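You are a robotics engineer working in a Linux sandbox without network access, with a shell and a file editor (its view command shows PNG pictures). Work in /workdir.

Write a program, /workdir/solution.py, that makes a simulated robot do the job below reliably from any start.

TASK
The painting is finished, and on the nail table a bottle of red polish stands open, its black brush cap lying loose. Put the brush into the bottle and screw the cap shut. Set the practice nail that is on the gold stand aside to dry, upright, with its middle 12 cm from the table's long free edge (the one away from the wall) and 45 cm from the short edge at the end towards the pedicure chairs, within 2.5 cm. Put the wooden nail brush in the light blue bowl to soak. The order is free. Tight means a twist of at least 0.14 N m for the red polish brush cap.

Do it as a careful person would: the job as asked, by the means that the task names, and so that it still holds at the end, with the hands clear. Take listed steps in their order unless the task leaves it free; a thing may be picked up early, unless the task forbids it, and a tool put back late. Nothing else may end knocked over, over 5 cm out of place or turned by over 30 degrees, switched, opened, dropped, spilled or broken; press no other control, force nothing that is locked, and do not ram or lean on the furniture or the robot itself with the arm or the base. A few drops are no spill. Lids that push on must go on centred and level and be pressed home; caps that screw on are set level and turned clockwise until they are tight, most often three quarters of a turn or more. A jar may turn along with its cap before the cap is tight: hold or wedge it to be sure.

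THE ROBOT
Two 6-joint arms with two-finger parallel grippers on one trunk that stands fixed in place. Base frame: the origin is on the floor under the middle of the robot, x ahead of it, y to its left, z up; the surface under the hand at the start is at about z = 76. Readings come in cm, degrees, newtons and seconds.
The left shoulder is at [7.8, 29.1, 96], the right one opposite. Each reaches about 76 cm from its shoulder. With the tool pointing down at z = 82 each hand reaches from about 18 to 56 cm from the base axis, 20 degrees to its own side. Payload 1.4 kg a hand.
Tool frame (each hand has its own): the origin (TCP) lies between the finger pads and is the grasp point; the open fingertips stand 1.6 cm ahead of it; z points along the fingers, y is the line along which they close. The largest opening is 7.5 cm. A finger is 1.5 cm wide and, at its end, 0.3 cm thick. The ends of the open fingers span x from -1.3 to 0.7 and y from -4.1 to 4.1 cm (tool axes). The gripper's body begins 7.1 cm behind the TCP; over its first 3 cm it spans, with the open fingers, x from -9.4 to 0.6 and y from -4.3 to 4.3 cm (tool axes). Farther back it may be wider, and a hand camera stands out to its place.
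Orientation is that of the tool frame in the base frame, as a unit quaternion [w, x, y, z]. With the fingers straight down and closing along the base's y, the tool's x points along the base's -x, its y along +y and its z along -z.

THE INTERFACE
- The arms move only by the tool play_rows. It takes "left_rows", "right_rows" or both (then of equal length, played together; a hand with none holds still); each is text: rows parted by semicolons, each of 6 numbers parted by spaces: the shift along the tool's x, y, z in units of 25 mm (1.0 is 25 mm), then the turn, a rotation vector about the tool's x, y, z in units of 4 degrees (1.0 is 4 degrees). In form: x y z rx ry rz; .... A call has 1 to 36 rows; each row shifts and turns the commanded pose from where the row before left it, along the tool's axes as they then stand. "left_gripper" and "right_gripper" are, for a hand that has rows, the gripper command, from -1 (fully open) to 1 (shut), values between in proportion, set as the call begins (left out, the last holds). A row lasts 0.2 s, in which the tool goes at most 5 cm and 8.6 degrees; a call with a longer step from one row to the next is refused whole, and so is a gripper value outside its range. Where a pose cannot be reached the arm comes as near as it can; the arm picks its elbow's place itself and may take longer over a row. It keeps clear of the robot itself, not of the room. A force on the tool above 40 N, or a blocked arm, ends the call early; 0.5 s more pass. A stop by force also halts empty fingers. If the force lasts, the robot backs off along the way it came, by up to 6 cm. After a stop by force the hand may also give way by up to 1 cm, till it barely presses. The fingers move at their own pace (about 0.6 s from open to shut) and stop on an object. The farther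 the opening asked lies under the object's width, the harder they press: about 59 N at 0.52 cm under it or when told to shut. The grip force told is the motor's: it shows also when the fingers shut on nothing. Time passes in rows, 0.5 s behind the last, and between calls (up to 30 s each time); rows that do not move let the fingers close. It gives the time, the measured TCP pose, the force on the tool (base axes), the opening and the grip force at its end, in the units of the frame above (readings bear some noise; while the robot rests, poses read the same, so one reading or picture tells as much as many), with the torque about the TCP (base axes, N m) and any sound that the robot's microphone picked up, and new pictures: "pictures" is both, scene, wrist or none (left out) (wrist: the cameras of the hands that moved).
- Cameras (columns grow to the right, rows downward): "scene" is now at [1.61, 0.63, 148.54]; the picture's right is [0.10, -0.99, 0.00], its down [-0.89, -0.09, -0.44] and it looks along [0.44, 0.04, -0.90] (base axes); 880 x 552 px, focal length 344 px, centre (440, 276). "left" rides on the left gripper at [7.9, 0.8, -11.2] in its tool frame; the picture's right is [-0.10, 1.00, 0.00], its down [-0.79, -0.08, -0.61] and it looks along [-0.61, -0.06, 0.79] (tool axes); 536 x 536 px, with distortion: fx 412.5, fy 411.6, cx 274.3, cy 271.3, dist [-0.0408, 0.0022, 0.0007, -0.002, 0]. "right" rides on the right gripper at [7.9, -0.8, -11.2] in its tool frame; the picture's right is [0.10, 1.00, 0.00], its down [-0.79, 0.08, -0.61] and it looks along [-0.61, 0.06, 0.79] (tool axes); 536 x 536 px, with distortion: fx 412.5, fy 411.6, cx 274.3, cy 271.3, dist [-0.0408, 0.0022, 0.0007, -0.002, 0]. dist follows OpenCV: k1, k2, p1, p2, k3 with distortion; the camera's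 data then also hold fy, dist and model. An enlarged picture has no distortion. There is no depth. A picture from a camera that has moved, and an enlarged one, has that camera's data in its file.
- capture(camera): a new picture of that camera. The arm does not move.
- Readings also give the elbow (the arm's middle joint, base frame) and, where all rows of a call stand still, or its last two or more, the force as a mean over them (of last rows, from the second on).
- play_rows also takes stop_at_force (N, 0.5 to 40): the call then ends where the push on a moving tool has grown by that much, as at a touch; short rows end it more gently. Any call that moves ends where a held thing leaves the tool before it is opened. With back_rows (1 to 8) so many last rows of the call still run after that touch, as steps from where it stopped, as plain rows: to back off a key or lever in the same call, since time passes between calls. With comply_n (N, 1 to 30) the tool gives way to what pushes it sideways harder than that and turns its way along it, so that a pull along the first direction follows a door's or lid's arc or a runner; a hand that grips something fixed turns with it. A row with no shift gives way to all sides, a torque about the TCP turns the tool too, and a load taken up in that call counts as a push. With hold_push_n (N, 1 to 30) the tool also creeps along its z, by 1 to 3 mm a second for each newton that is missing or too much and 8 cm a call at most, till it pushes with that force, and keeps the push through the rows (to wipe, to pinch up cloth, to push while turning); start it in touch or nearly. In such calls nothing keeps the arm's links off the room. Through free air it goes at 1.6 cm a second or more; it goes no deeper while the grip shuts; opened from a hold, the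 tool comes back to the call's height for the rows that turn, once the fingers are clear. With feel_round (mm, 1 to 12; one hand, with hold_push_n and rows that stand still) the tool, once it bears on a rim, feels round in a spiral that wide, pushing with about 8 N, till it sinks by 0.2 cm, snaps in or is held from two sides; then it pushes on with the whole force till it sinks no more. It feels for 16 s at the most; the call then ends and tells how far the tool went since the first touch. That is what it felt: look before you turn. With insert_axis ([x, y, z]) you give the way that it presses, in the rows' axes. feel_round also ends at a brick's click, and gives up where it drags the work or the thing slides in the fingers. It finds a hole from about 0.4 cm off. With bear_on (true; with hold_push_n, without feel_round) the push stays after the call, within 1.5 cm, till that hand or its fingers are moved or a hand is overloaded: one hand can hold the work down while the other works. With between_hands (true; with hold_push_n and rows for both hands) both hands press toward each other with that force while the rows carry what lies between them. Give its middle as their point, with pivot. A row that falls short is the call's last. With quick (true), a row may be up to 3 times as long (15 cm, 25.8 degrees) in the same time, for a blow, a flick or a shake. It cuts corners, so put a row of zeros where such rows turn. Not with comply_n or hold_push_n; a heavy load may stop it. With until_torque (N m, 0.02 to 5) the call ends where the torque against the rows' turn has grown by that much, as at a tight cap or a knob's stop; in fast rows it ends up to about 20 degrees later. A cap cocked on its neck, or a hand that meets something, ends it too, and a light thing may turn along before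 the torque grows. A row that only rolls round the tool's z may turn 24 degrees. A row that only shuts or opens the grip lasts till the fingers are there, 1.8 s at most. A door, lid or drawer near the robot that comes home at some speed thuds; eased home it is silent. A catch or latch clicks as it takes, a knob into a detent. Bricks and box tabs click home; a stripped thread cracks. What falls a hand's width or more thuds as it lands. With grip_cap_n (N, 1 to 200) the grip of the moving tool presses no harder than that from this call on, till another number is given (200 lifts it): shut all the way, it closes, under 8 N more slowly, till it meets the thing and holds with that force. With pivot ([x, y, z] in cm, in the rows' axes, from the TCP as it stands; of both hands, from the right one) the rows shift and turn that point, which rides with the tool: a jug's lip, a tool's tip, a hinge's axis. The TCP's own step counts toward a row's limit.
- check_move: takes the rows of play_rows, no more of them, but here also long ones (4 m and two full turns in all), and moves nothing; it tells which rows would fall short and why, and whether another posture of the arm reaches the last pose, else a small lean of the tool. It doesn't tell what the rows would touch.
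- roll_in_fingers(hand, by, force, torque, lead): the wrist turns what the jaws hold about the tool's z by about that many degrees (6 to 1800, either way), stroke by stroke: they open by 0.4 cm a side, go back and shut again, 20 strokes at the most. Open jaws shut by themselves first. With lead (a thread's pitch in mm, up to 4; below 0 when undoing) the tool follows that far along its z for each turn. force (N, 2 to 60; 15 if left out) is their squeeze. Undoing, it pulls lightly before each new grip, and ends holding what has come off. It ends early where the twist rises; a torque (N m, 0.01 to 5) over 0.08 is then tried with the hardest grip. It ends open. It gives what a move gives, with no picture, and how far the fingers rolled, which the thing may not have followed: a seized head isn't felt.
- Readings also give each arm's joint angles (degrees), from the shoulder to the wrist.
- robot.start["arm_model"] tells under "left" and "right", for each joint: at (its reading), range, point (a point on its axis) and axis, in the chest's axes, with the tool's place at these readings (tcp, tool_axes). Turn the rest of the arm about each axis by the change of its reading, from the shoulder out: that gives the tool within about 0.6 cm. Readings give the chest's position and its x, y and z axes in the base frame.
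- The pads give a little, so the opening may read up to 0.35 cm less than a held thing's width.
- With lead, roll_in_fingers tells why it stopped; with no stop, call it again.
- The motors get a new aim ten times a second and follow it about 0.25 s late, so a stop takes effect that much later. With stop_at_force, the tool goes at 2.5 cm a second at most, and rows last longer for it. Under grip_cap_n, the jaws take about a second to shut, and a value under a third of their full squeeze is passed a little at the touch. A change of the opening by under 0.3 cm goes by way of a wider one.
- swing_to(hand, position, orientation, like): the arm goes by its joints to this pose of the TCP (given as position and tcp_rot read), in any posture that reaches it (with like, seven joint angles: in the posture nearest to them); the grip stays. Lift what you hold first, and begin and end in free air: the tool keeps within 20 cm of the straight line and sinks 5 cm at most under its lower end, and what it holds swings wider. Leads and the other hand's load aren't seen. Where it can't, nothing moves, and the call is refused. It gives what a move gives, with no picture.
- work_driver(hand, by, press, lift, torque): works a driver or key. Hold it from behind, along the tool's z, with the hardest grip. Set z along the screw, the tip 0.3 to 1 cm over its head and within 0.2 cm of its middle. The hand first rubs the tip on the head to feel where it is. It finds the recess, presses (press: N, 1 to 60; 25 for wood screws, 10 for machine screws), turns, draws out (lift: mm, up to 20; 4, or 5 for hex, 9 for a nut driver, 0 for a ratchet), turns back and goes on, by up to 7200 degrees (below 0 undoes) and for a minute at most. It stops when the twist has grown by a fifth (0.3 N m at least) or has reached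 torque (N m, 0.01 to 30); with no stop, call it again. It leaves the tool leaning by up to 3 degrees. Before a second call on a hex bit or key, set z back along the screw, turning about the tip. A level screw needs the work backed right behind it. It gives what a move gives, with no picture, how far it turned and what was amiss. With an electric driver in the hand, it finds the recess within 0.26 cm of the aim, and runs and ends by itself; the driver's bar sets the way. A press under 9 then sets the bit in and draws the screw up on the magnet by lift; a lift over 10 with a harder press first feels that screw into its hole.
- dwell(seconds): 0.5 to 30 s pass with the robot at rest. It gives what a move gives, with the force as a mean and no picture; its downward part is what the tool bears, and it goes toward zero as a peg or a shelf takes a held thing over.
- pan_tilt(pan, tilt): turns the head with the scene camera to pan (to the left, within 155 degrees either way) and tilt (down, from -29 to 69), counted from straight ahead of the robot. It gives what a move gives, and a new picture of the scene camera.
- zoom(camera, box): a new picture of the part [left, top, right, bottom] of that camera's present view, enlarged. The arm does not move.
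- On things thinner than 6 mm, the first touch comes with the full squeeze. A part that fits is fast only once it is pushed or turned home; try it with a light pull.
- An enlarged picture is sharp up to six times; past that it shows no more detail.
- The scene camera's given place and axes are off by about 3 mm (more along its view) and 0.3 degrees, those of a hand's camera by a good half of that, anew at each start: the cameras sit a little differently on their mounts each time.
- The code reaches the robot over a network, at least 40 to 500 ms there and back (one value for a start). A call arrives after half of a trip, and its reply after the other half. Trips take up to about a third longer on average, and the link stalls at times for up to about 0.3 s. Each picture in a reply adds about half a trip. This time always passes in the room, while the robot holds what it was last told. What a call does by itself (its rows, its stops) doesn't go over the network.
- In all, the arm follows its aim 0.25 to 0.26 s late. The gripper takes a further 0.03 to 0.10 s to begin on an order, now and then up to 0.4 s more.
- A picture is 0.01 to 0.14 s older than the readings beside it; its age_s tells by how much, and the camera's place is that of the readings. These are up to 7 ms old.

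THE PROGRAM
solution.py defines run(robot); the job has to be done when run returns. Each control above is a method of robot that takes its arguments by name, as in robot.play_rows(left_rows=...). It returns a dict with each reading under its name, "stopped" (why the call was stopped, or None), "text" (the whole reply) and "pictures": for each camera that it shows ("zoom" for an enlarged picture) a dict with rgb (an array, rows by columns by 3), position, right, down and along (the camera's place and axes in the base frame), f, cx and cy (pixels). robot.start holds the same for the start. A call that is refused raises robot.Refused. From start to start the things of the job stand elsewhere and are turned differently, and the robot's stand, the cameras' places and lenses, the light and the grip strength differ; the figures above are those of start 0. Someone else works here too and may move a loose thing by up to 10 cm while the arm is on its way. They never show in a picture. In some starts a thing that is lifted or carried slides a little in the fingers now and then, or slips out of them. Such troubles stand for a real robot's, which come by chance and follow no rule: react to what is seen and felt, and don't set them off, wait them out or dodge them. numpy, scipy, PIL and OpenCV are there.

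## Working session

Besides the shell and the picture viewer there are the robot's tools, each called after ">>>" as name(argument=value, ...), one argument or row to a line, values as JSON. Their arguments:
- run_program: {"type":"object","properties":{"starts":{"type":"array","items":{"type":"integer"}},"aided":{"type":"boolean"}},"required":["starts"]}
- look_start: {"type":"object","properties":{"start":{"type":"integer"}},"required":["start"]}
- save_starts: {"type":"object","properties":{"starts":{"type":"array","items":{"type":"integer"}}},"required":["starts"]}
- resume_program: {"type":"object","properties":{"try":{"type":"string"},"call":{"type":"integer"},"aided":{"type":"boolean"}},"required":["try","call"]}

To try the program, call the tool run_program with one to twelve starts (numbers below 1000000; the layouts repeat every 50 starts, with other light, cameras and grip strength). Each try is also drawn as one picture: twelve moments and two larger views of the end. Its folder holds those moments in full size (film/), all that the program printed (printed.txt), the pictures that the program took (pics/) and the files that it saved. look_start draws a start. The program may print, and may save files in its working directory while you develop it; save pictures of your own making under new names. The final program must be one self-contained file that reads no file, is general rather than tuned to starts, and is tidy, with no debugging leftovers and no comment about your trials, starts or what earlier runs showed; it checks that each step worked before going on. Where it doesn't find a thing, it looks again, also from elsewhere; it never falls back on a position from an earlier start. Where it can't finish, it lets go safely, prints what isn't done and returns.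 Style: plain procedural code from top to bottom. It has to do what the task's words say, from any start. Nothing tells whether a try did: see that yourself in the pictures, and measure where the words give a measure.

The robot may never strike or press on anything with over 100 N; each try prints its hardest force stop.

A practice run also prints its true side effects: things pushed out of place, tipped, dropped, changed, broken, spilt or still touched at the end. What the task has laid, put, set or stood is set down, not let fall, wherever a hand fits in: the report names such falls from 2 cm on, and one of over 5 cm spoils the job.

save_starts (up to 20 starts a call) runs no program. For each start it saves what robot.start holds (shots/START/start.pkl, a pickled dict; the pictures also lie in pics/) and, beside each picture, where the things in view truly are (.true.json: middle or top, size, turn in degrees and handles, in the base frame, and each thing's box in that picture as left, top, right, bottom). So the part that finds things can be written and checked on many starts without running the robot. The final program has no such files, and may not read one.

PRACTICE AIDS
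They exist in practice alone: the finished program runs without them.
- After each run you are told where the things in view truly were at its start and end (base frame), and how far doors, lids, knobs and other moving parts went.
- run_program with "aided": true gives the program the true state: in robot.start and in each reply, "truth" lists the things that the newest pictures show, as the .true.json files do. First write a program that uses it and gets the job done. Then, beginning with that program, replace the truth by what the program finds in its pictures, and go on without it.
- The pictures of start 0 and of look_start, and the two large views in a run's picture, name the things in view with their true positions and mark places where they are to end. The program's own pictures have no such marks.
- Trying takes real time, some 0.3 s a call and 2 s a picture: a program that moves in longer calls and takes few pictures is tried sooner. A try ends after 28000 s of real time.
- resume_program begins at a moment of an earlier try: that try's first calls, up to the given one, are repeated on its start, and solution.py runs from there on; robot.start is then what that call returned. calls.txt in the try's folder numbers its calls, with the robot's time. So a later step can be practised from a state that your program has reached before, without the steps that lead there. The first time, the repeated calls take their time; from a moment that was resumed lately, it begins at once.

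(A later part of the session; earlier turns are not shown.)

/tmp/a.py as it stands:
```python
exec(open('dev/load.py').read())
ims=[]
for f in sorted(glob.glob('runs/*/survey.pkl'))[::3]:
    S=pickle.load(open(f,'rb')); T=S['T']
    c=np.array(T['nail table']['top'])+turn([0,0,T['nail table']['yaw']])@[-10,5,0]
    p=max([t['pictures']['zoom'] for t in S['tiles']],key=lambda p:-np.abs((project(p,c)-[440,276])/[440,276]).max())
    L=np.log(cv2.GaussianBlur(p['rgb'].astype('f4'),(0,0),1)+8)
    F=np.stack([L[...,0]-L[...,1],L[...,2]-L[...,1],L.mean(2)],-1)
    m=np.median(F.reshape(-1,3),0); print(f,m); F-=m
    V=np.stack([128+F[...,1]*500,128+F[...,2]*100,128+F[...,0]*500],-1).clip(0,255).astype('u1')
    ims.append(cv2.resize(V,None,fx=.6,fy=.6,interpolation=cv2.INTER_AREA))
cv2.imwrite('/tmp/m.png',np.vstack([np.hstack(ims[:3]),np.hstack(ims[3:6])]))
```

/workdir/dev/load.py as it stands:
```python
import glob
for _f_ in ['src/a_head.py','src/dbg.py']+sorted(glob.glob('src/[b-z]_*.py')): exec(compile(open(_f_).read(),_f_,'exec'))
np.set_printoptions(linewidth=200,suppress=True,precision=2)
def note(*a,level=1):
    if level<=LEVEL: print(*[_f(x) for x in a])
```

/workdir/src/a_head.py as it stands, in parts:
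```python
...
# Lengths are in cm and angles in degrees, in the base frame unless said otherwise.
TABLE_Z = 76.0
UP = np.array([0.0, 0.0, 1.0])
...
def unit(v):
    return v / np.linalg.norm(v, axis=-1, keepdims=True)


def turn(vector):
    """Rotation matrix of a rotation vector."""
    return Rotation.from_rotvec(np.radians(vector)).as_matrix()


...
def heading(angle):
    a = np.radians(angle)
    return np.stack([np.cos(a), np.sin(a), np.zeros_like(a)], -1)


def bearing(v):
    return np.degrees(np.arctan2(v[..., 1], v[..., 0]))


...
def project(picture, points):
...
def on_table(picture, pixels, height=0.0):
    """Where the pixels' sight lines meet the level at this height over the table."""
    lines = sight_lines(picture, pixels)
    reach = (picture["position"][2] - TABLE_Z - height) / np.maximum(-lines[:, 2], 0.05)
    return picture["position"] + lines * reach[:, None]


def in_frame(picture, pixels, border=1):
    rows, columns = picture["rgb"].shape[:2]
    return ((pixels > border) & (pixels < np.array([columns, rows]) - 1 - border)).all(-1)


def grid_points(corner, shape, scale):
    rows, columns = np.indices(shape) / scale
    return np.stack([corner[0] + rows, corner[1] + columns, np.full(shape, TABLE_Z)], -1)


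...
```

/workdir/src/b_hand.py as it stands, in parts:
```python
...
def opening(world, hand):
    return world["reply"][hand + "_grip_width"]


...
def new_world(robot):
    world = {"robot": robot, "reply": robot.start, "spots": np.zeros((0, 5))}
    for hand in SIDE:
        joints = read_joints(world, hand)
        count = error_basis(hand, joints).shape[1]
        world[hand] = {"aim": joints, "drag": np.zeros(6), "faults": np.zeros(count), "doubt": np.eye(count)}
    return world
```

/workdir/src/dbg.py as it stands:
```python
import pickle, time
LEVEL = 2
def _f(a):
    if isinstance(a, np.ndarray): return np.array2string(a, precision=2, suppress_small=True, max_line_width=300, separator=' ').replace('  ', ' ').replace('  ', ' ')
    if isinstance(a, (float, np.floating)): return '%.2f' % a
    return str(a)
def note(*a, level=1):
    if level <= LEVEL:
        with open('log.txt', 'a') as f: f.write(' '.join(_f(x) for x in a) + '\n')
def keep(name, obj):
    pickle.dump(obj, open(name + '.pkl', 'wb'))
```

View /tmp/m.png

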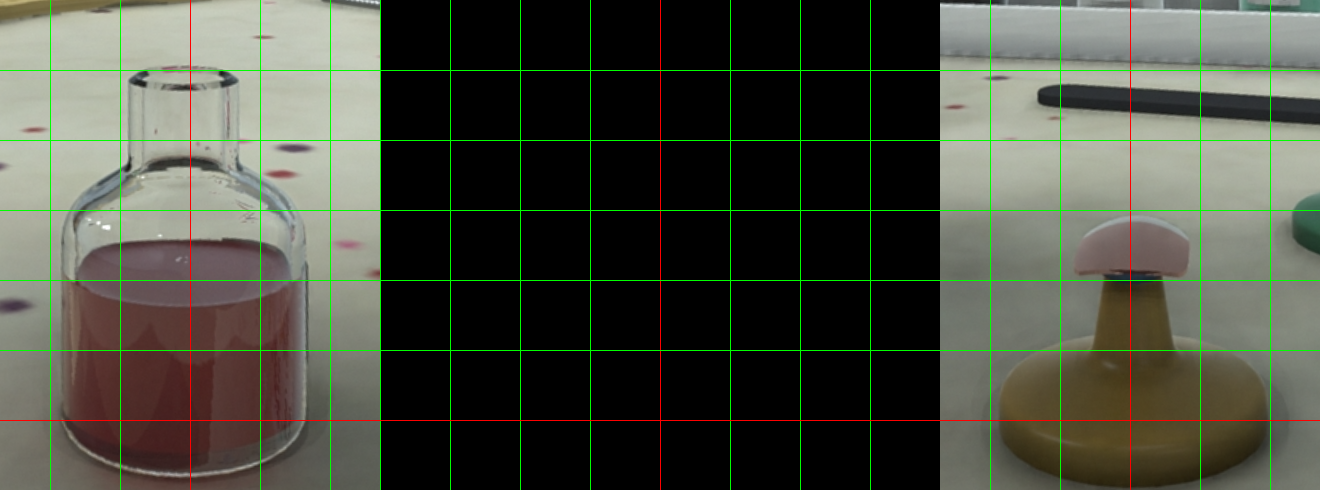

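```bash
cd /workdir; sed -i 's/\[::3\]/[1::2]/' /tmp/a.py; python3 /tmp/a.py >/dev/null; cat > /tmp/b.py <<'E'
exec(open('dev/load.py').read())
from collections import defaultdict
D=defaultdict(list)
for f in sorted(glob.glob('runs/*/survey.pkl')):
    S=pickle.load(open(f,'rb')); T=S['T']; Rt=turn([0,0,T['nail table']['yaw']]); c0=np.array(T['nail table']['top'])
    for t in S['tiles']:
        p=t['pictures']['zoom']
        L=np.log(cv2.GaussianBlur(p['rgb'].astype('f4'),(0,0),.7)+8)
        F=np.stack([L[...,0]-L[...,1],L[...,2]-L[...,1],L.max(2)],-1)
        C=lambda n,z:np.r_[T[n]['centre'][:2],76+z]
        pts={'gold':(C('practice nail on the gold stand',.5),1.5,lambda f:-f[:,1]),'red':(C('red polish',2),1.2,lambda f:f[:,0]),'wood':(C('nail brush',3.2),1.,lambda f:-f[:,1]),'bowl':(C('soak bowl',5.6),5,lambda f:-f[:,0]),'cap':(C('red polish brush cap',1.1)+Rt@[0,-1.5,0],.7,lambda f:-f[:,2]),
         'pink':(c0+Rt@[-5.5,7.5,2],1.2,lambda f:f[:,0]),'coral':(c0+Rt@[.5,.5,2],1.2,lambda f:f[:,0]),'whitecap':(c0+Rt@[-5.5,7.5,6.2],.7,lambda f:f[:,1]),'towel':(c0+Rt@[3,52,.3],3,lambda f:f[:,2]),'grey':(c0+Rt@[-5.8,-16,.5],1.5,lambda f:f[:,1]),'nail':(c0+Rt@[-5.8,-16,2.5],.6,lambda f:f[:,0]),'rednail':(c0+Rt@[4.5,-12.5,2.5],.6,lambda f:f[:,0])}
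        for n,(c,r,key) in pts.items():
            g=np.mgrid[-1:1:21j,-1:1:21j].reshape(2,-1).T; g=np.c_[g,0*g[:,0]][np.hypot(*g.T)<1]
            uv=project(p,c+g*r)
            if not in_frame(p,uv,20).all(): continue
            u2=project(p,c+g*14+(Rt@[-18,0,0] if n=='towel' else 0)); u2=u2[in_frame(p,u2)].astype(int); 
            if len(u2)<50: continue
            m=np.median(F[u2[:,1],u2[:,0]],0)
            v=F[uv[:,1].astype(int),uv[:,0].astype(int)]-m; k=key(v); D[n].append(np.median(v[k>=np.percentile(k,50)],0))
for n,v in D.items(): v=np.array(v); print(n,len(v),np.percentile(v,5,0),np.median(v,0),np.percentile(v,95,0))
E
python3 /tmp/b.py
```

```text
gold 44 [ 0.18 -0.55 -0.34] [ 0.19 -0.54 -0.25] [ 0.19 -0.42 -0.21]
red 35 [ 0.72  0.15 -0.42] [ 0.84  0.17 -0.34] [ 0.96  0.2  -0.3 ]
wood 24 [ 0.19 -0.25 -0.13] [ 0.19 -0.23 -0.08] [ 0.2  -0.21 -0.04]
cap 58 [-0.06  0.09 -1.59] [-0.04  0.13 -1.5 ] [-0.02  0.15 -1.47]
pink 45 [ 0.53  0.35 -0.14] [ 0.56  0.37 -0.1 ] [ 0.58  0.39 -0.07]
coral 40 [ 0.32 -0.11 -0.42] [ 0.66 -0.09 -0.1 ] [ 0.68  0.01 -0.07]
whitecap 39 [-0.03  0.06  0.06] [-0.02  0.08  0.08] [-0.02  0.1   0.11]
towel 19 [ 0.08 -0.29 -0.03] [ 0.08 -0.28  0.  ] [ 0.09 -0.27  0.02]
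rednail 27 [ 0.99  0.29 -0.43] [ 1.11  0.35 -0.39] [ 1.15  0.37 -0.37]
bowl 29 [-0.16  0.03 -0.08] [-0.15  0.12 -0.05] [-0.01  0.12  0.26]
grey 25 [-0.04  0.13 -0.61] [-0.04  0.15 -0.48] [-0.03  0.15 -0.37]
nail 25 [ 0.26 -0.01 -0.01] [0.27 0.01 0.02] [0.28 0.02 0.04]
```

View /tmp/m.png

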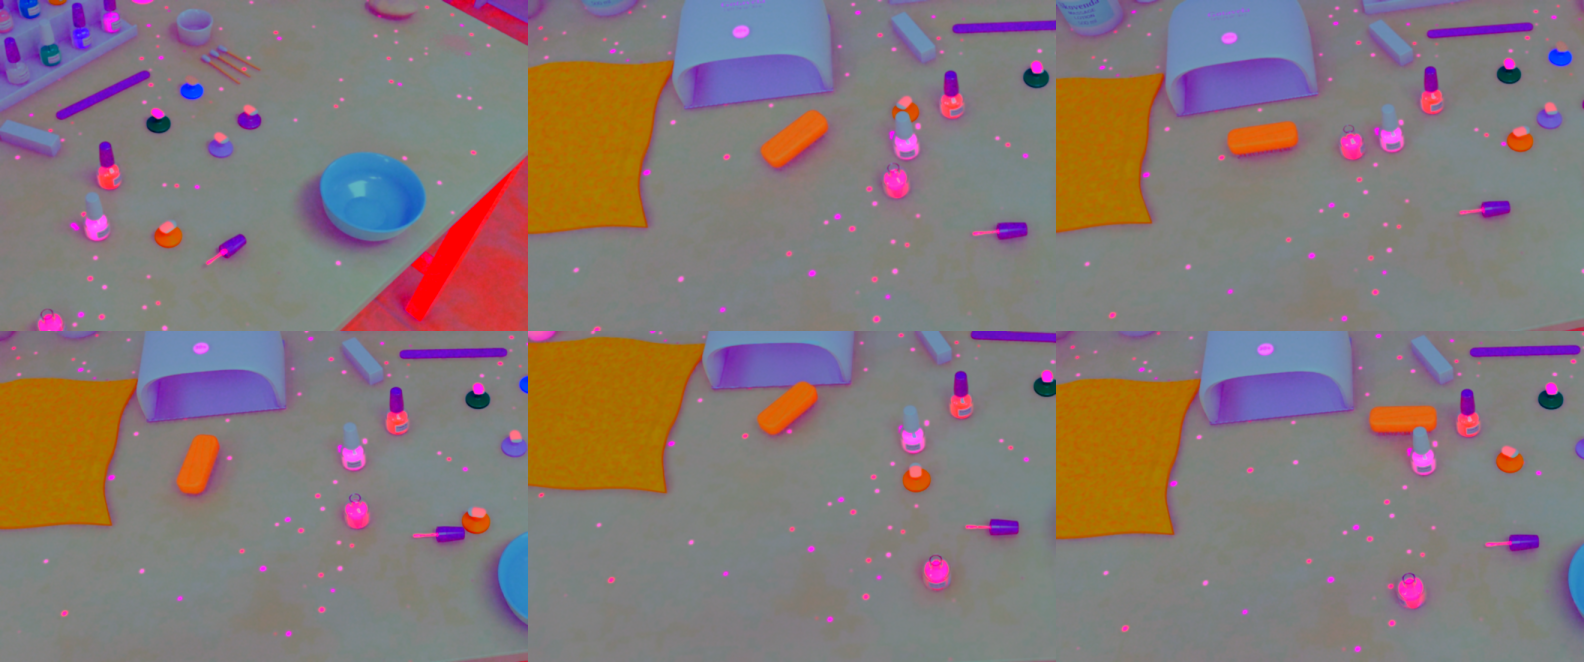

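```bash
cd /workdir; cat > src/c_see.py <<'E'
# ---------------------------------------------------------------- shapes and colours of the things

def rings(*profile):
    """Points of a solid of revolution about z, from (radius, height) pairs."""
    return np.vstack([radius * heading(np.arange(0.0, 360, 10)) + height * UP for radius, height in profile])


def rounded_block(length, width, *profile):
    """Points of a block with rounded corners, from (inset, height) pairs."""
    corner = rings(*[(1.25 - inset, height) for inset, height in profile])[::3]
    return np.vstack([corner + [a * (length / 2 - 1.25), b * (width / 2 - 1.25), 0] for a in (-1, 1) for b in (-1, 1)])


NECK_TOP, CAP_LENGTH, STEM_LENGTH, CAP_RADIUS, CAP_SLANT = 4.85, 3.65, 3.1, 1.1, 5.0
# Convex parts with their colours. A thing's origin is under its middle; the cap's is in its opening.
PARTS = {
    "bottle": [("red", rings((1.5, 0.3), (1.52, 2.15))), ("dark", rings((0.75, NECK_TOP)))],
    "cap": [("black", rings((CAP_RADIUS, 0), (CAP_RADIUS, 1.15), (0.86, 3.5), (0.72, CAP_LENGTH))),
            ("red", rings((0.14, 0), (0.19, -2.5), (0.15, -STEM_LENGTH)))],
    "stand": [("gold", rings((1.88, 0), (1.9, 0.45), (1.75, 0.6)))],
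    "brush": [("wood", rounded_block(9.5, 3.6, (0.2, 1.4), (0, 1.8), (0, 2.9), (0.45, 3.4)))],
    "bowl": [("blue", rings((6.95, 5.5)))],
    "pink bottle": [("pink", rings((1.5, 0.3), (1.52, 2.15)))],
    "coral bottle": [("coral", rings((1.5, 0.3), (1.52, 2.15)))],
}
# Convex solids that hold each thing whole, for keeping clear of it.
BOTTLE_BODY = rings((1.72, 0), (1.72, 3.2))
SHUT_BOTTLE = [BOTTLE_BODY, rings((1.1, 3.2), (1.1, 7.7))]
SOLIDS = {
    "bottle": [BOTTLE_BODY, rings((0.8, 3.2), (0.8, NECK_TOP))],
    "cap": [points for _, points in PARTS["cap"]],
    "stand": [rings((1.9, 0), (1.9, 0.6)), rings((1.2, 0.6), (1.2, 2.7))],
    "brush": [rounded_block(9.5, 3.6, (0, 0), (0, 3.4))],
    "bowl": [rings((3.5, 0), (6.3, 2.5), (7.0, 5.6))],
    "pink bottle": SHUT_BOTTLE,
    "coral bottle": SHUT_BOTTLE,
}


def placed(points, pose):
    return pose[0] + points @ pose[1].T


def resting_pose(name, x, y, yaw=0.0):
    """The pose of a thing at rest on the table; the cap lies with its brush towards yaw."""
    if name == "cap":
        return np.array([x, y, TABLE_Z + 1.19]), turn(yaw * UP) @ turn([0, -90 - CAP_SLANT, 0])
    return np.array([x, y, TABLE_Z]), turn(yaw * UP)


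def log_colours(picture):
    """Red and blue against green, and brightness, as logarithms."""
    level = np.log(cv2.GaussianBlur(picture["rgb"].astype(np.float32), (0, 0), 0.8) + 8)
    return np.stack([level[..., 0] - level[..., 1], level[..., 2] - level[..., 1], level.max(2)], -1)


def common_tint(colours, start=None):
    """The colour that most of the brighter ones among these share, or the like one nearest to start."""
    colours = colours[colours[:, 2] >= np.percentile(colours[:, 2], 95) - 0.5]
    if start is None:
        counts, reds, blues = np.histogram2d(colours[:, 0], colours[:, 1], 50, [[-0.4, 0.6], [-0.7, 0.3]])
        i, j = np.unravel_index(ndimage.uniform_filter(counts, 3).argmax(), counts.shape)
        start = [reds[i] + 0.01, blues[j] + 0.01]
    tint = np.r_[start[:2], np.median(colours[:, 2])]
    for _ in range(2):
        near = np.linalg.norm(colours[:, :2] - tint[:2], axis=1) < 0.04
        if near.sum() > 30:
            tint = np.median(colours[near], 0)
    return tint


def tinted(world, camera, picture):
    """The picture with its colours told against the table top's, which takes out light and colour cast."""
    colours = log_colours(picture)
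    if camera not in world["tints"]:
        rows, columns = np.indices(colours.shape[:2])[:, ::6, ::6].reshape(2, -1)
        ground = on_table(picture, np.c_[columns, rows])
        near = np.hypot(*ground[:, :2].T) < 80 if world["table"] is None else table_margin(world, ground) > 0
        world["tints"][camera] = common_tint(colours[rows[near], columns[near]])
    return {**picture, "colours": colours - common_tint(colours[::4, ::4].reshape(-1, 3), world["tints"][camera])}


def paint(picture, colour):
    """How surely each pixel has this colour: above zero inside, below zero outside."""
    if colour not in picture:
        red, blue, light = np.moveaxis(picture["colours"], 2, 0)
        tests = {
            "table": lambda: [0.045 - abs(red), 0.05 - abs(blue + 0.01), (light + 0.65) / 3],
            "towel": lambda: [red - 0.01, 0.14 - red, -0.04 - blue, (light + 0.65) / 3],
            "red": lambda: [red - 0.33, 2 * (blue - 0.04 * red), 2 * (0.46 * red - blue)],
            "pink": lambda: [red - 0.25, 2 * (blue - 0.48 * red)],
            "coral": lambda: [red - 0.36, 2 * (0.02 * red - blue), 2 * (blue + 0.4 * red)],
            "gold": lambda: [-0.24 - blue, -2 * red - blue, 4 * (red - 0.06)],
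            "wood": lambda: [2 * (red - 0.09), -0.6 * red - blue, blue + 1.9 * red, 0.36 - red],
            "blue": lambda: [2 * (-0.08 - red), red + 0.32, blue - 0.02, 0.3 - blue, (light + 0.7) / 3],
            "dark": lambda: [0.55 - np.exp(light), 0.5 - red],
            "black": lambda: [0.5 - np.exp(light), 0.3 - abs(red), blue + 0.2],
        }
        picture[colour] = np.min(tests[colour](), 0).astype(np.float32)
    return picture[colour]


def sample(image, pixels):
    return cv2.remap(image, pixels.astype(np.float32), None, cv2.INTER_LINEAR, borderMode=cv2.BORDER_REPLICATE)


def outline_edges(picture, colour, points, reach):
    """Probe round a convex part's outline for the edge of its colour, within reach cm.

    Gives the probes as blends of the points, their outward directions in cm per pixel,
    the pixels of the edge, and at which probes it was found."""
    pixels = project(picture, points)
    hull = cv2.convexHull(pixels.astype(np.float32), returnPoints=False)[:, 0]
    sides = pixels[np.roll(hull, -1)] - pixels[hull]
    run = np.r_[0, np.cumsum(np.linalg.norm(sides, axis=1))]
    index, share = np.divmod(np.interp((np.arange(64) + 0.5) / 64 * run[-1], run, np.arange(len(run))), 1)
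    index = index.astype(int) % len(hull)
    blends = np.zeros((64, len(points)))
    blends[np.arange(64), hull[index]] = 1 - share
    blends[np.arange(64), np.roll(hull, -1)[index]] += share
    outward = unit(sides[index][:, ::-1] * [1, -1] + 1e-9)
    scale = picture["f"] / max((points.mean(0) - picture["position"]) @ picture["along"], 1.0)
    steps = np.linspace(-1, 1, 41) * max(reach * scale, 2.5)
    probes = blends @ pixels
    values = sample(paint(picture, colour), probes[:, None] + steps[:, None] * outward[:, None])
    crossing = (values[:, :-1] > 0) & (values[:, 1:] <= 0)
    at = steps[:-1] + (steps[1] - steps[0]) * values[:, :-1] / np.maximum(values[:, :-1] - values[:, 1:], 1e-6)
    at = np.where(crossing, at, 1e4)
    nearest = at[np.arange(64), abs(at).argmin(1)]
    return blends, outward / scale, probes + nearest[:, None] * outward, crossing.any(1) & in_frame(picture, probes)


def fit_outline(pictures, parts, pose_of, start, leeway, reaches=(1.0, 0.6, 0.3, 0.2, 0.15)):
    """Adjust the numbers of a pose until the parts' outlines lie on the pictures' colour edges.

    Gives the numbers, and for each picture and part the share of its outline that was found."""
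    start = np.array(start, float)
    numbers = start.copy()
    for reach in reaches:
        probes = [(picture, points, outline_edges(picture, colour, placed(points, pose_of(numbers)), reach))
                  for picture in pictures for colour, points in parts]

        def misses(trial):
            pose = pose_of(trial)
            return [((project(picture, blends[found] @ placed(points, pose)) - edge[found]) * outward[found]).sum(1)
                    for picture, points, (blends, outward, edge, found) in probes]

        miss = np.concatenate(misses(numbers))
        slopes = np.stack([(np.concatenate(misses(numbers + 0.02 * step)) - miss) / 0.02
                           for step in np.eye(len(numbers))], 1)
        prior = np.diag((0.15 / np.array(leeway, float)) ** 2)
        change = np.zeros(len(numbers))
        for _ in range(5):
            weighted = slopes.T / (1 + ((miss + slopes @ change) / (0.25 * reach)) ** 2)
            change = np.linalg.solve(weighted @ slopes + prior, prior @ (start - numbers) - weighted @ miss)
        numbers = numbers + change
    shares = [(abs(miss) < 0.8 * reaches[-1]).sum() / 64 for miss in misses(numbers)]
    return numbers, np.reshape(shares, (len(pictures), len(parts)))


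def silhouette(picture, solids, grow=0.0):
    mask = np.zeros(picture["rgb"].shape[:2], np.uint8)
    for points in solids:
        depths = (points - picture["position"]) @ picture["along"]
        if depths.min() > 1:
            hull = cv2.convexHull(np.round(project(picture, points)).astype(np.int32))
            cv2.fillConvexPoly(mask, hull, 1)
            cv2.polylines(mask, [hull], True, 1, 1 + int(2 * grow * picture["f"] / depths.mean()))
    return mask > 0


def fit_resting(picture, name, place):
    """Fit a thing that rests near a place (x, y, yaw); gives the place and how well it fits, from 0 to 1."""
    parts = PARTS[name]
    size = 2.0 if name == "bowl" else 1.3 if name == "brush" else 1.0
    place, shares = fit_outline([picture], parts, lambda numbers: resting_pose(name, *numbers), place, [3, 3, 40],
                                size * np.array([1.5, 1.0, 0.6, 0.3, 0.2, 0.15]))
    inside = silhouette(picture, [placed(parts[0][1], resting_pose(name, *place))])
    filled = (paint(picture, parts[0][0])[inside] > 0).mean() if inside.any() else 0.0
    return place, (shares.min() if name == "cap" else shares[0, 0]) * min(1.0, filled / 0.5)


def blobs(picture, colour, height, least, most):
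    """Patches of a colour whose areas lie between these bounds, each as points at this height."""
    count, labels, stats, _ = cv2.connectedComponentsWithStats((paint(picture, colour) > 0).astype(np.uint8))
    found = []
    for label in 1 + np.flatnonzero(stats[1:, 4] > 12):
        left, top, width, rows, area = stats[label]
        pixels = np.argwhere(labels[top:top + rows, left:left + width] == label)[::1 + area // 400, ::-1]
        points = on_table(picture, pixels + [left, top], height)
        if least < area * ((points.mean(0) - picture["position"]) @ picture["along"] / picture["f"]) ** 2 < most:
            found.append(points)
    return found


def first_guesses(picture, name):
    if name == "cap":
        stems = [stem.mean(0) for stem in blobs(picture, "red", 1.3, 0.25, 14)]
        bodies = [body.mean(0) for body in blobs(picture, "black", 1.1, 3, 22)]
        return [[*(body + 1.75 * unit(stem - body))[:2], bearing(stem - body)]
                for body in bodies for stem in stems if 2 < np.linalg.norm(stem - body) < 7]
    height, least, most = {"stand": (0.4, 1.5, 16), "brush": (2.6, 10, 55), "bowl": (5.5, 25, 260)}.get(name, (1.3, 2.5, 16))
    guesses = []
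    for points in blobs(picture, PARTS[name][0][0], height, least, most):
        along = np.linalg.eigh(np.cov(points[:, :2].T))[1][:, 1]
        guesses.append([*points.mean(0)[:2], bearing(along) if name == "brush" else 0.0])
    return guesses


def find_thing(world, pictures, name):
    """The place (x, y, yaw) where a thing fits best in these pictures and how well, or None and 0."""
    fits = [fit_resting(picture, name, guess) for picture in pictures for guess in first_guesses(picture, name)
            if table_margin(world, np.array(guess)) > -1 and np.hypot(*guess[:2]) < 90]
    return max(fits, key=lambda fit: fit[1], default=(None, 0.0))


# ---------------------------------------------------------------- the table

def table_margin(world, points):
    """How far inside the table's edges points lie."""
    table = world["table"]
    local = (points[..., :2] - table["corner"]) @ table["axes"]
    return np.minimum(local, table["size"] - local).min(-1)


def fit_table(pictures):
    """The table top as a corner, two axes and a size.

    The corner joins the free long edge and the short edge towards the pedicure chairs, which is the
    left one for someone who faces the wall. The axes run from it to the wall and along the free edge."""
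    corner, shape, scale = np.array([-50.0, -160.0]), (600, 960), 3
    top = np.zeros(shape, bool)
    for picture in pictures:
        pixels = project(picture, grid_points(corner, shape, scale))
        top |= in_frame(picture, pixels) & (sample(paint(picture, "table"), pixels) > 0)
    labels, count = ndimage.label(ndimage.binary_opening(top, iterations=2))
    if not count:
        return None
    top = labels == 1 + np.bincount(labels.ravel())[1:].argmax()
    points = corner + np.argwhere(top & ~ndimage.binary_erosion(top)) / scale
    box = cv2.boxPoints(cv2.minAreaRect(points.astype(np.float32)))
    inward = unit(min(box[1] - box[0], box[2] - box[1], key=np.linalg.norm))
    inward = inward * np.sign(inward @ box.mean(0))
    for band in (4.0, 1.5, 1.0):
        depth = points @ inward
        edge = points[depth < np.percentile(depth, 1) + band]
        across = np.linalg.eigh(np.cov(edge.T))[1][:, 0]
        inward = across * np.sign(across @ inward)
    axes = np.array([inward, [inward[1], -inward[0]]]).T
    local = points @ axes
    eye = pictures[0]["position"]
    front = np.median(edge @ inward)
    front += (front - eye[:2] @ inward) * TOP_THICKNESS / (eye[2] - TABLE_Z)  # the edge's face shows below it
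    start = np.array([front, np.sort(local[:, 1])[15]])
    return {"corner": axes @ start, "axes": axes, "size": local.max(0) - start}


E
sed -i 's/^TABLE_Z = 76.0/TABLE_Z, TOP_THICKNESS = 76.0, 2.5/' src/a_head.py
sed -i 's/"spots": np.zeros((0, 5))}/"spots": np.zeros((0, 5)), "tints": {}, "table": None}/' src/b_hand.py
cat > dev/t_see.py <<'E'
exec(open('dev/load.py').read())
NM={'bottle':'red polish','cap':'red polish brush cap','stand':'practice nail on the gold stand','brush':'nail brush','bowl':'soak bowl'}
for f in sorted(glob.glob('runs/*/survey.pkl')):
    S=pickle.load(open(f,'rb')); T=S['T']; Rt=turn([0,0,T['nail table']['yaw']]); c0=np.array(T['nail table']['top'])
    w={'tints':{},'table':None}; t0=time.time()
    wide=[tinted(w,'scene',r['pictures']['scene']) for r in [S['first'],S['work']]+S['wide']]
    tb=w['table']=fit_table(wide)
    goal=tb['corner']+tb['axes']@[12,45]
    o=[f.split('/')[1][9:],goal-(c0+Rt@[-25.5,27.5,0])[:2],tb['size'].round()]
    tiles=[tinted(w,'scene',t['pictures']['zoom']) for t in S['tiles']]
    for n in PARTS:
        pl,sc=find_thing(w,tiles,n)
        if pl is None: o+=['|',n,'NONE']; continue
        tr=np.array(T[NM[n]]['centre']) if n in NM else c0+Rt@{'pink bottle':[-5.5,7.5,0],'coral bottle':[.5,.5,0]}[n]
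        if n=='cap': tr=tr+Rt@[0,.28,0]
        o+=['|',n[:4],(pl[:2]-tr[:2]).round(1),sc]
        if n=='cap': o.append('%.0f'%(pl[2]-90-T[NM[n]]['yaw']))
        if n=='brush': o.append('%.0f'%((pl[2]-T[NM[n]]['yaw']+90)%180-90))
    note(*o)
print(time.time()-t0)
E
python3 dev/t_see.py
```

```text
1 [0.35 0.33] [ 76. 146.] | bott [ 0.5 -0.1] 0.52 | cap [ 0.3 -0.3] 0.91 -1 | stan [ 0.5 -0.3] 0.72 | brus [ 0.4 -0.1] 0.69 -1 | bowl [ 0.2 -0.2] 0.78 | pink [ 0.5 -0.2] 0.66 | cora [ 0.5 -0.3] 0.59
11 [0.74 0.21] [ 75. 146.] | bott [0.5 0.2] 0.34 | cap [0.5 0.1] 0.72 -0 | stan [0.7 0.1] 0.69 | brus [0.4 0.3] 0.88 -0 | bowl [ 0.6 -0.1] 0.72 | pink [0.6 0.1] 0.42 | cora [0.6 0.1] 0.48
19 [ 0.37 -0.27] [ 74. 120.] | bott [-0. -0.3] 0.58 | cap [-0.1 -0.3] 0.89 -2 | stan [-0. -0.3] 0.69 | brus [ 0. -0.4] 0.98 -1 | bowl [-10.2 -1. ] 0.02 | pink [-0.1 -0.3] 0.64 | cora [-0.2 -0.3] 0.46
2 [-0.26 0.69] [ 76. 145.] | bott [-0. 0.5] 0.41 | cap [-0.1 0.5] 0.88 -1 | stan [-0.1 0.5] 0.30 | brus [0.1 0.6] 0.75 -2 | bowl [-0.2 0.4] 1.00 | pink [-0. 0.5] 0.41 | cora [-0.1 0.3] 0.45
0 [0.22 0.02] [ 76. 146.] | bott [ 0.1 -0.2] 0.34 | cap [ 0.2 -1.6] 0.33 2 | stan [ 0.3 -0.3] 0.77 | brus [ 0.2 -0.1] 0.62 -1 | bowl [ 0. -0.3] 1.00 | pink [ 0.3 -0.2] 0.51 | cora [ 0.2 -0.4] 0.55
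3 [-0.01 0.34] [ 76. 146.] | bott [0.3 0.2] 0.41 | cap [0. 0.2] 0.88 -1 | stan [0.2 0.1] 0.73 | brus [0.4 0.4] 0.72 2 | bowl [-0.1 0.2] 1.00 | pink [0.3 0.2] 0.61 | cora [0.2 0.1] 0.58
4 [ 0.24 -0.57] [ 75. 145.] | bott [-0. -0.5] 0.27 | cap [-0. -0.4] 0.91 -1 | stan [ 0. -0.4] 0.66 | brus [-0. -0.6] 0.94 1 | bowl [-0.1 -0.3] 1.00 | pink [-0.1 -0.4] 0.53 | cora [-0.2 -0.5] 0.50
5 [-0.48 0.32] [ 75. 144.] | bott [-0.6 0.4] 0.42 | cap [-0.6 0.4] 0.95 -1 | stan [-0.6 0.4] 0.72 | brus [-0.7 0.4] 0.89 -0 | bowl [-0.6 0.5] 1.00 | pink [-0.7 0.4] 0.70 | cora [-0.7 0.4] 0.55
10 [-0.66 -0.66] [ 74. 144.] | bott [-0.9 -0.3] 0.44 | cap [-0.9 -0.2] 0.94 -1 | stan [-0.9 -0.2] 0.75 | brus [-1.2 -0.3] 1.00 0 | bowl [-0.8 -0.2] 1.00 | pink [-1.2 -0.2] 0.48 | cora [-1.3 -0.4] 0.50
13 [0.39 0. ] [ 74. 145.] | bott [ 0.2 -0.1] 0.33 | cap [ 0.2 -0.1] 0.86 -1 | stan [ 0.2 -0.1] 0.81 | brus [ 0.1 -0.2] 0.92 -1 | bowl [ 0.2 -0. ] 1.00 | pink [ 0.2 -0.1] 0.46 | cora [ 0.1 -0.2] 0.53
20 [0.35 0.74] [ 76. 126.] | bott [0.4 0.5] 0.39 | cap [0.2 0.5] 0.95 -2 | stan [0.3 0.5] 0.72 | brus [0.6 0.5] 0.69 -4 | bowl NONE | pink [0.3 0.5] 0.56 | cora [0.2 0.4] 0.52
21 [0.44 0.34] [ 75. 145.] | bott [0.3 0.2] 0.41 | cap [0.3 0.2] 0.95 -1 | stan [0.4 0.1] 0.75 | brus [0.6 0.2] 0.72 3 | bowl [0.2 0.2] 1.00 | pink [0.4 0.1] 0.72 | cora [0.3 0. ] 0.53
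33 [0.27 0.04] [ 75. 145.] | bott [ 0.1 -0.1] 0.30 | cap [ 0. -0.2] 0.94 -2 | stan [ 0.2 -0.3] 0.72 | brus [ 0.3 -0.2] 0.86 0 | bowl [-0. -0.1] 1.00 | pink [ 0.2 -0.2] 0.46 | cora [ 0.1 -0.3] 0.52
39 [ 0.09 -0.31] [ 74. 143.] | bott [-0.2 0.3] 0.39 | cap [-0.1 0.5] 0.88 -1 | stan [-0.2 0.5] 0.64 | brus [-0. 0.3] 1.00 -1 | bowl [0. 0.6] 1.00 | pink [-0.2 0.5] 0.39 | cora [-0.4 0.3] 0.50
9 [ 0.57 -0.28] [ 75. 146.] | bott [ 0.3 -0.6] 0.31 | cap [ 0.2 -0.7] 0.66 -1 | stan [ 0.3 -0.7] 0.69 | brus [ 0.2 -0.7] 0.86 -0 | bowl [ 0.3 -0.6] 1.00 | pink [ 1.5 -0.7] 0.42 | cora [ 0.2 -0.8] 0.48
0.5747244358062744
```

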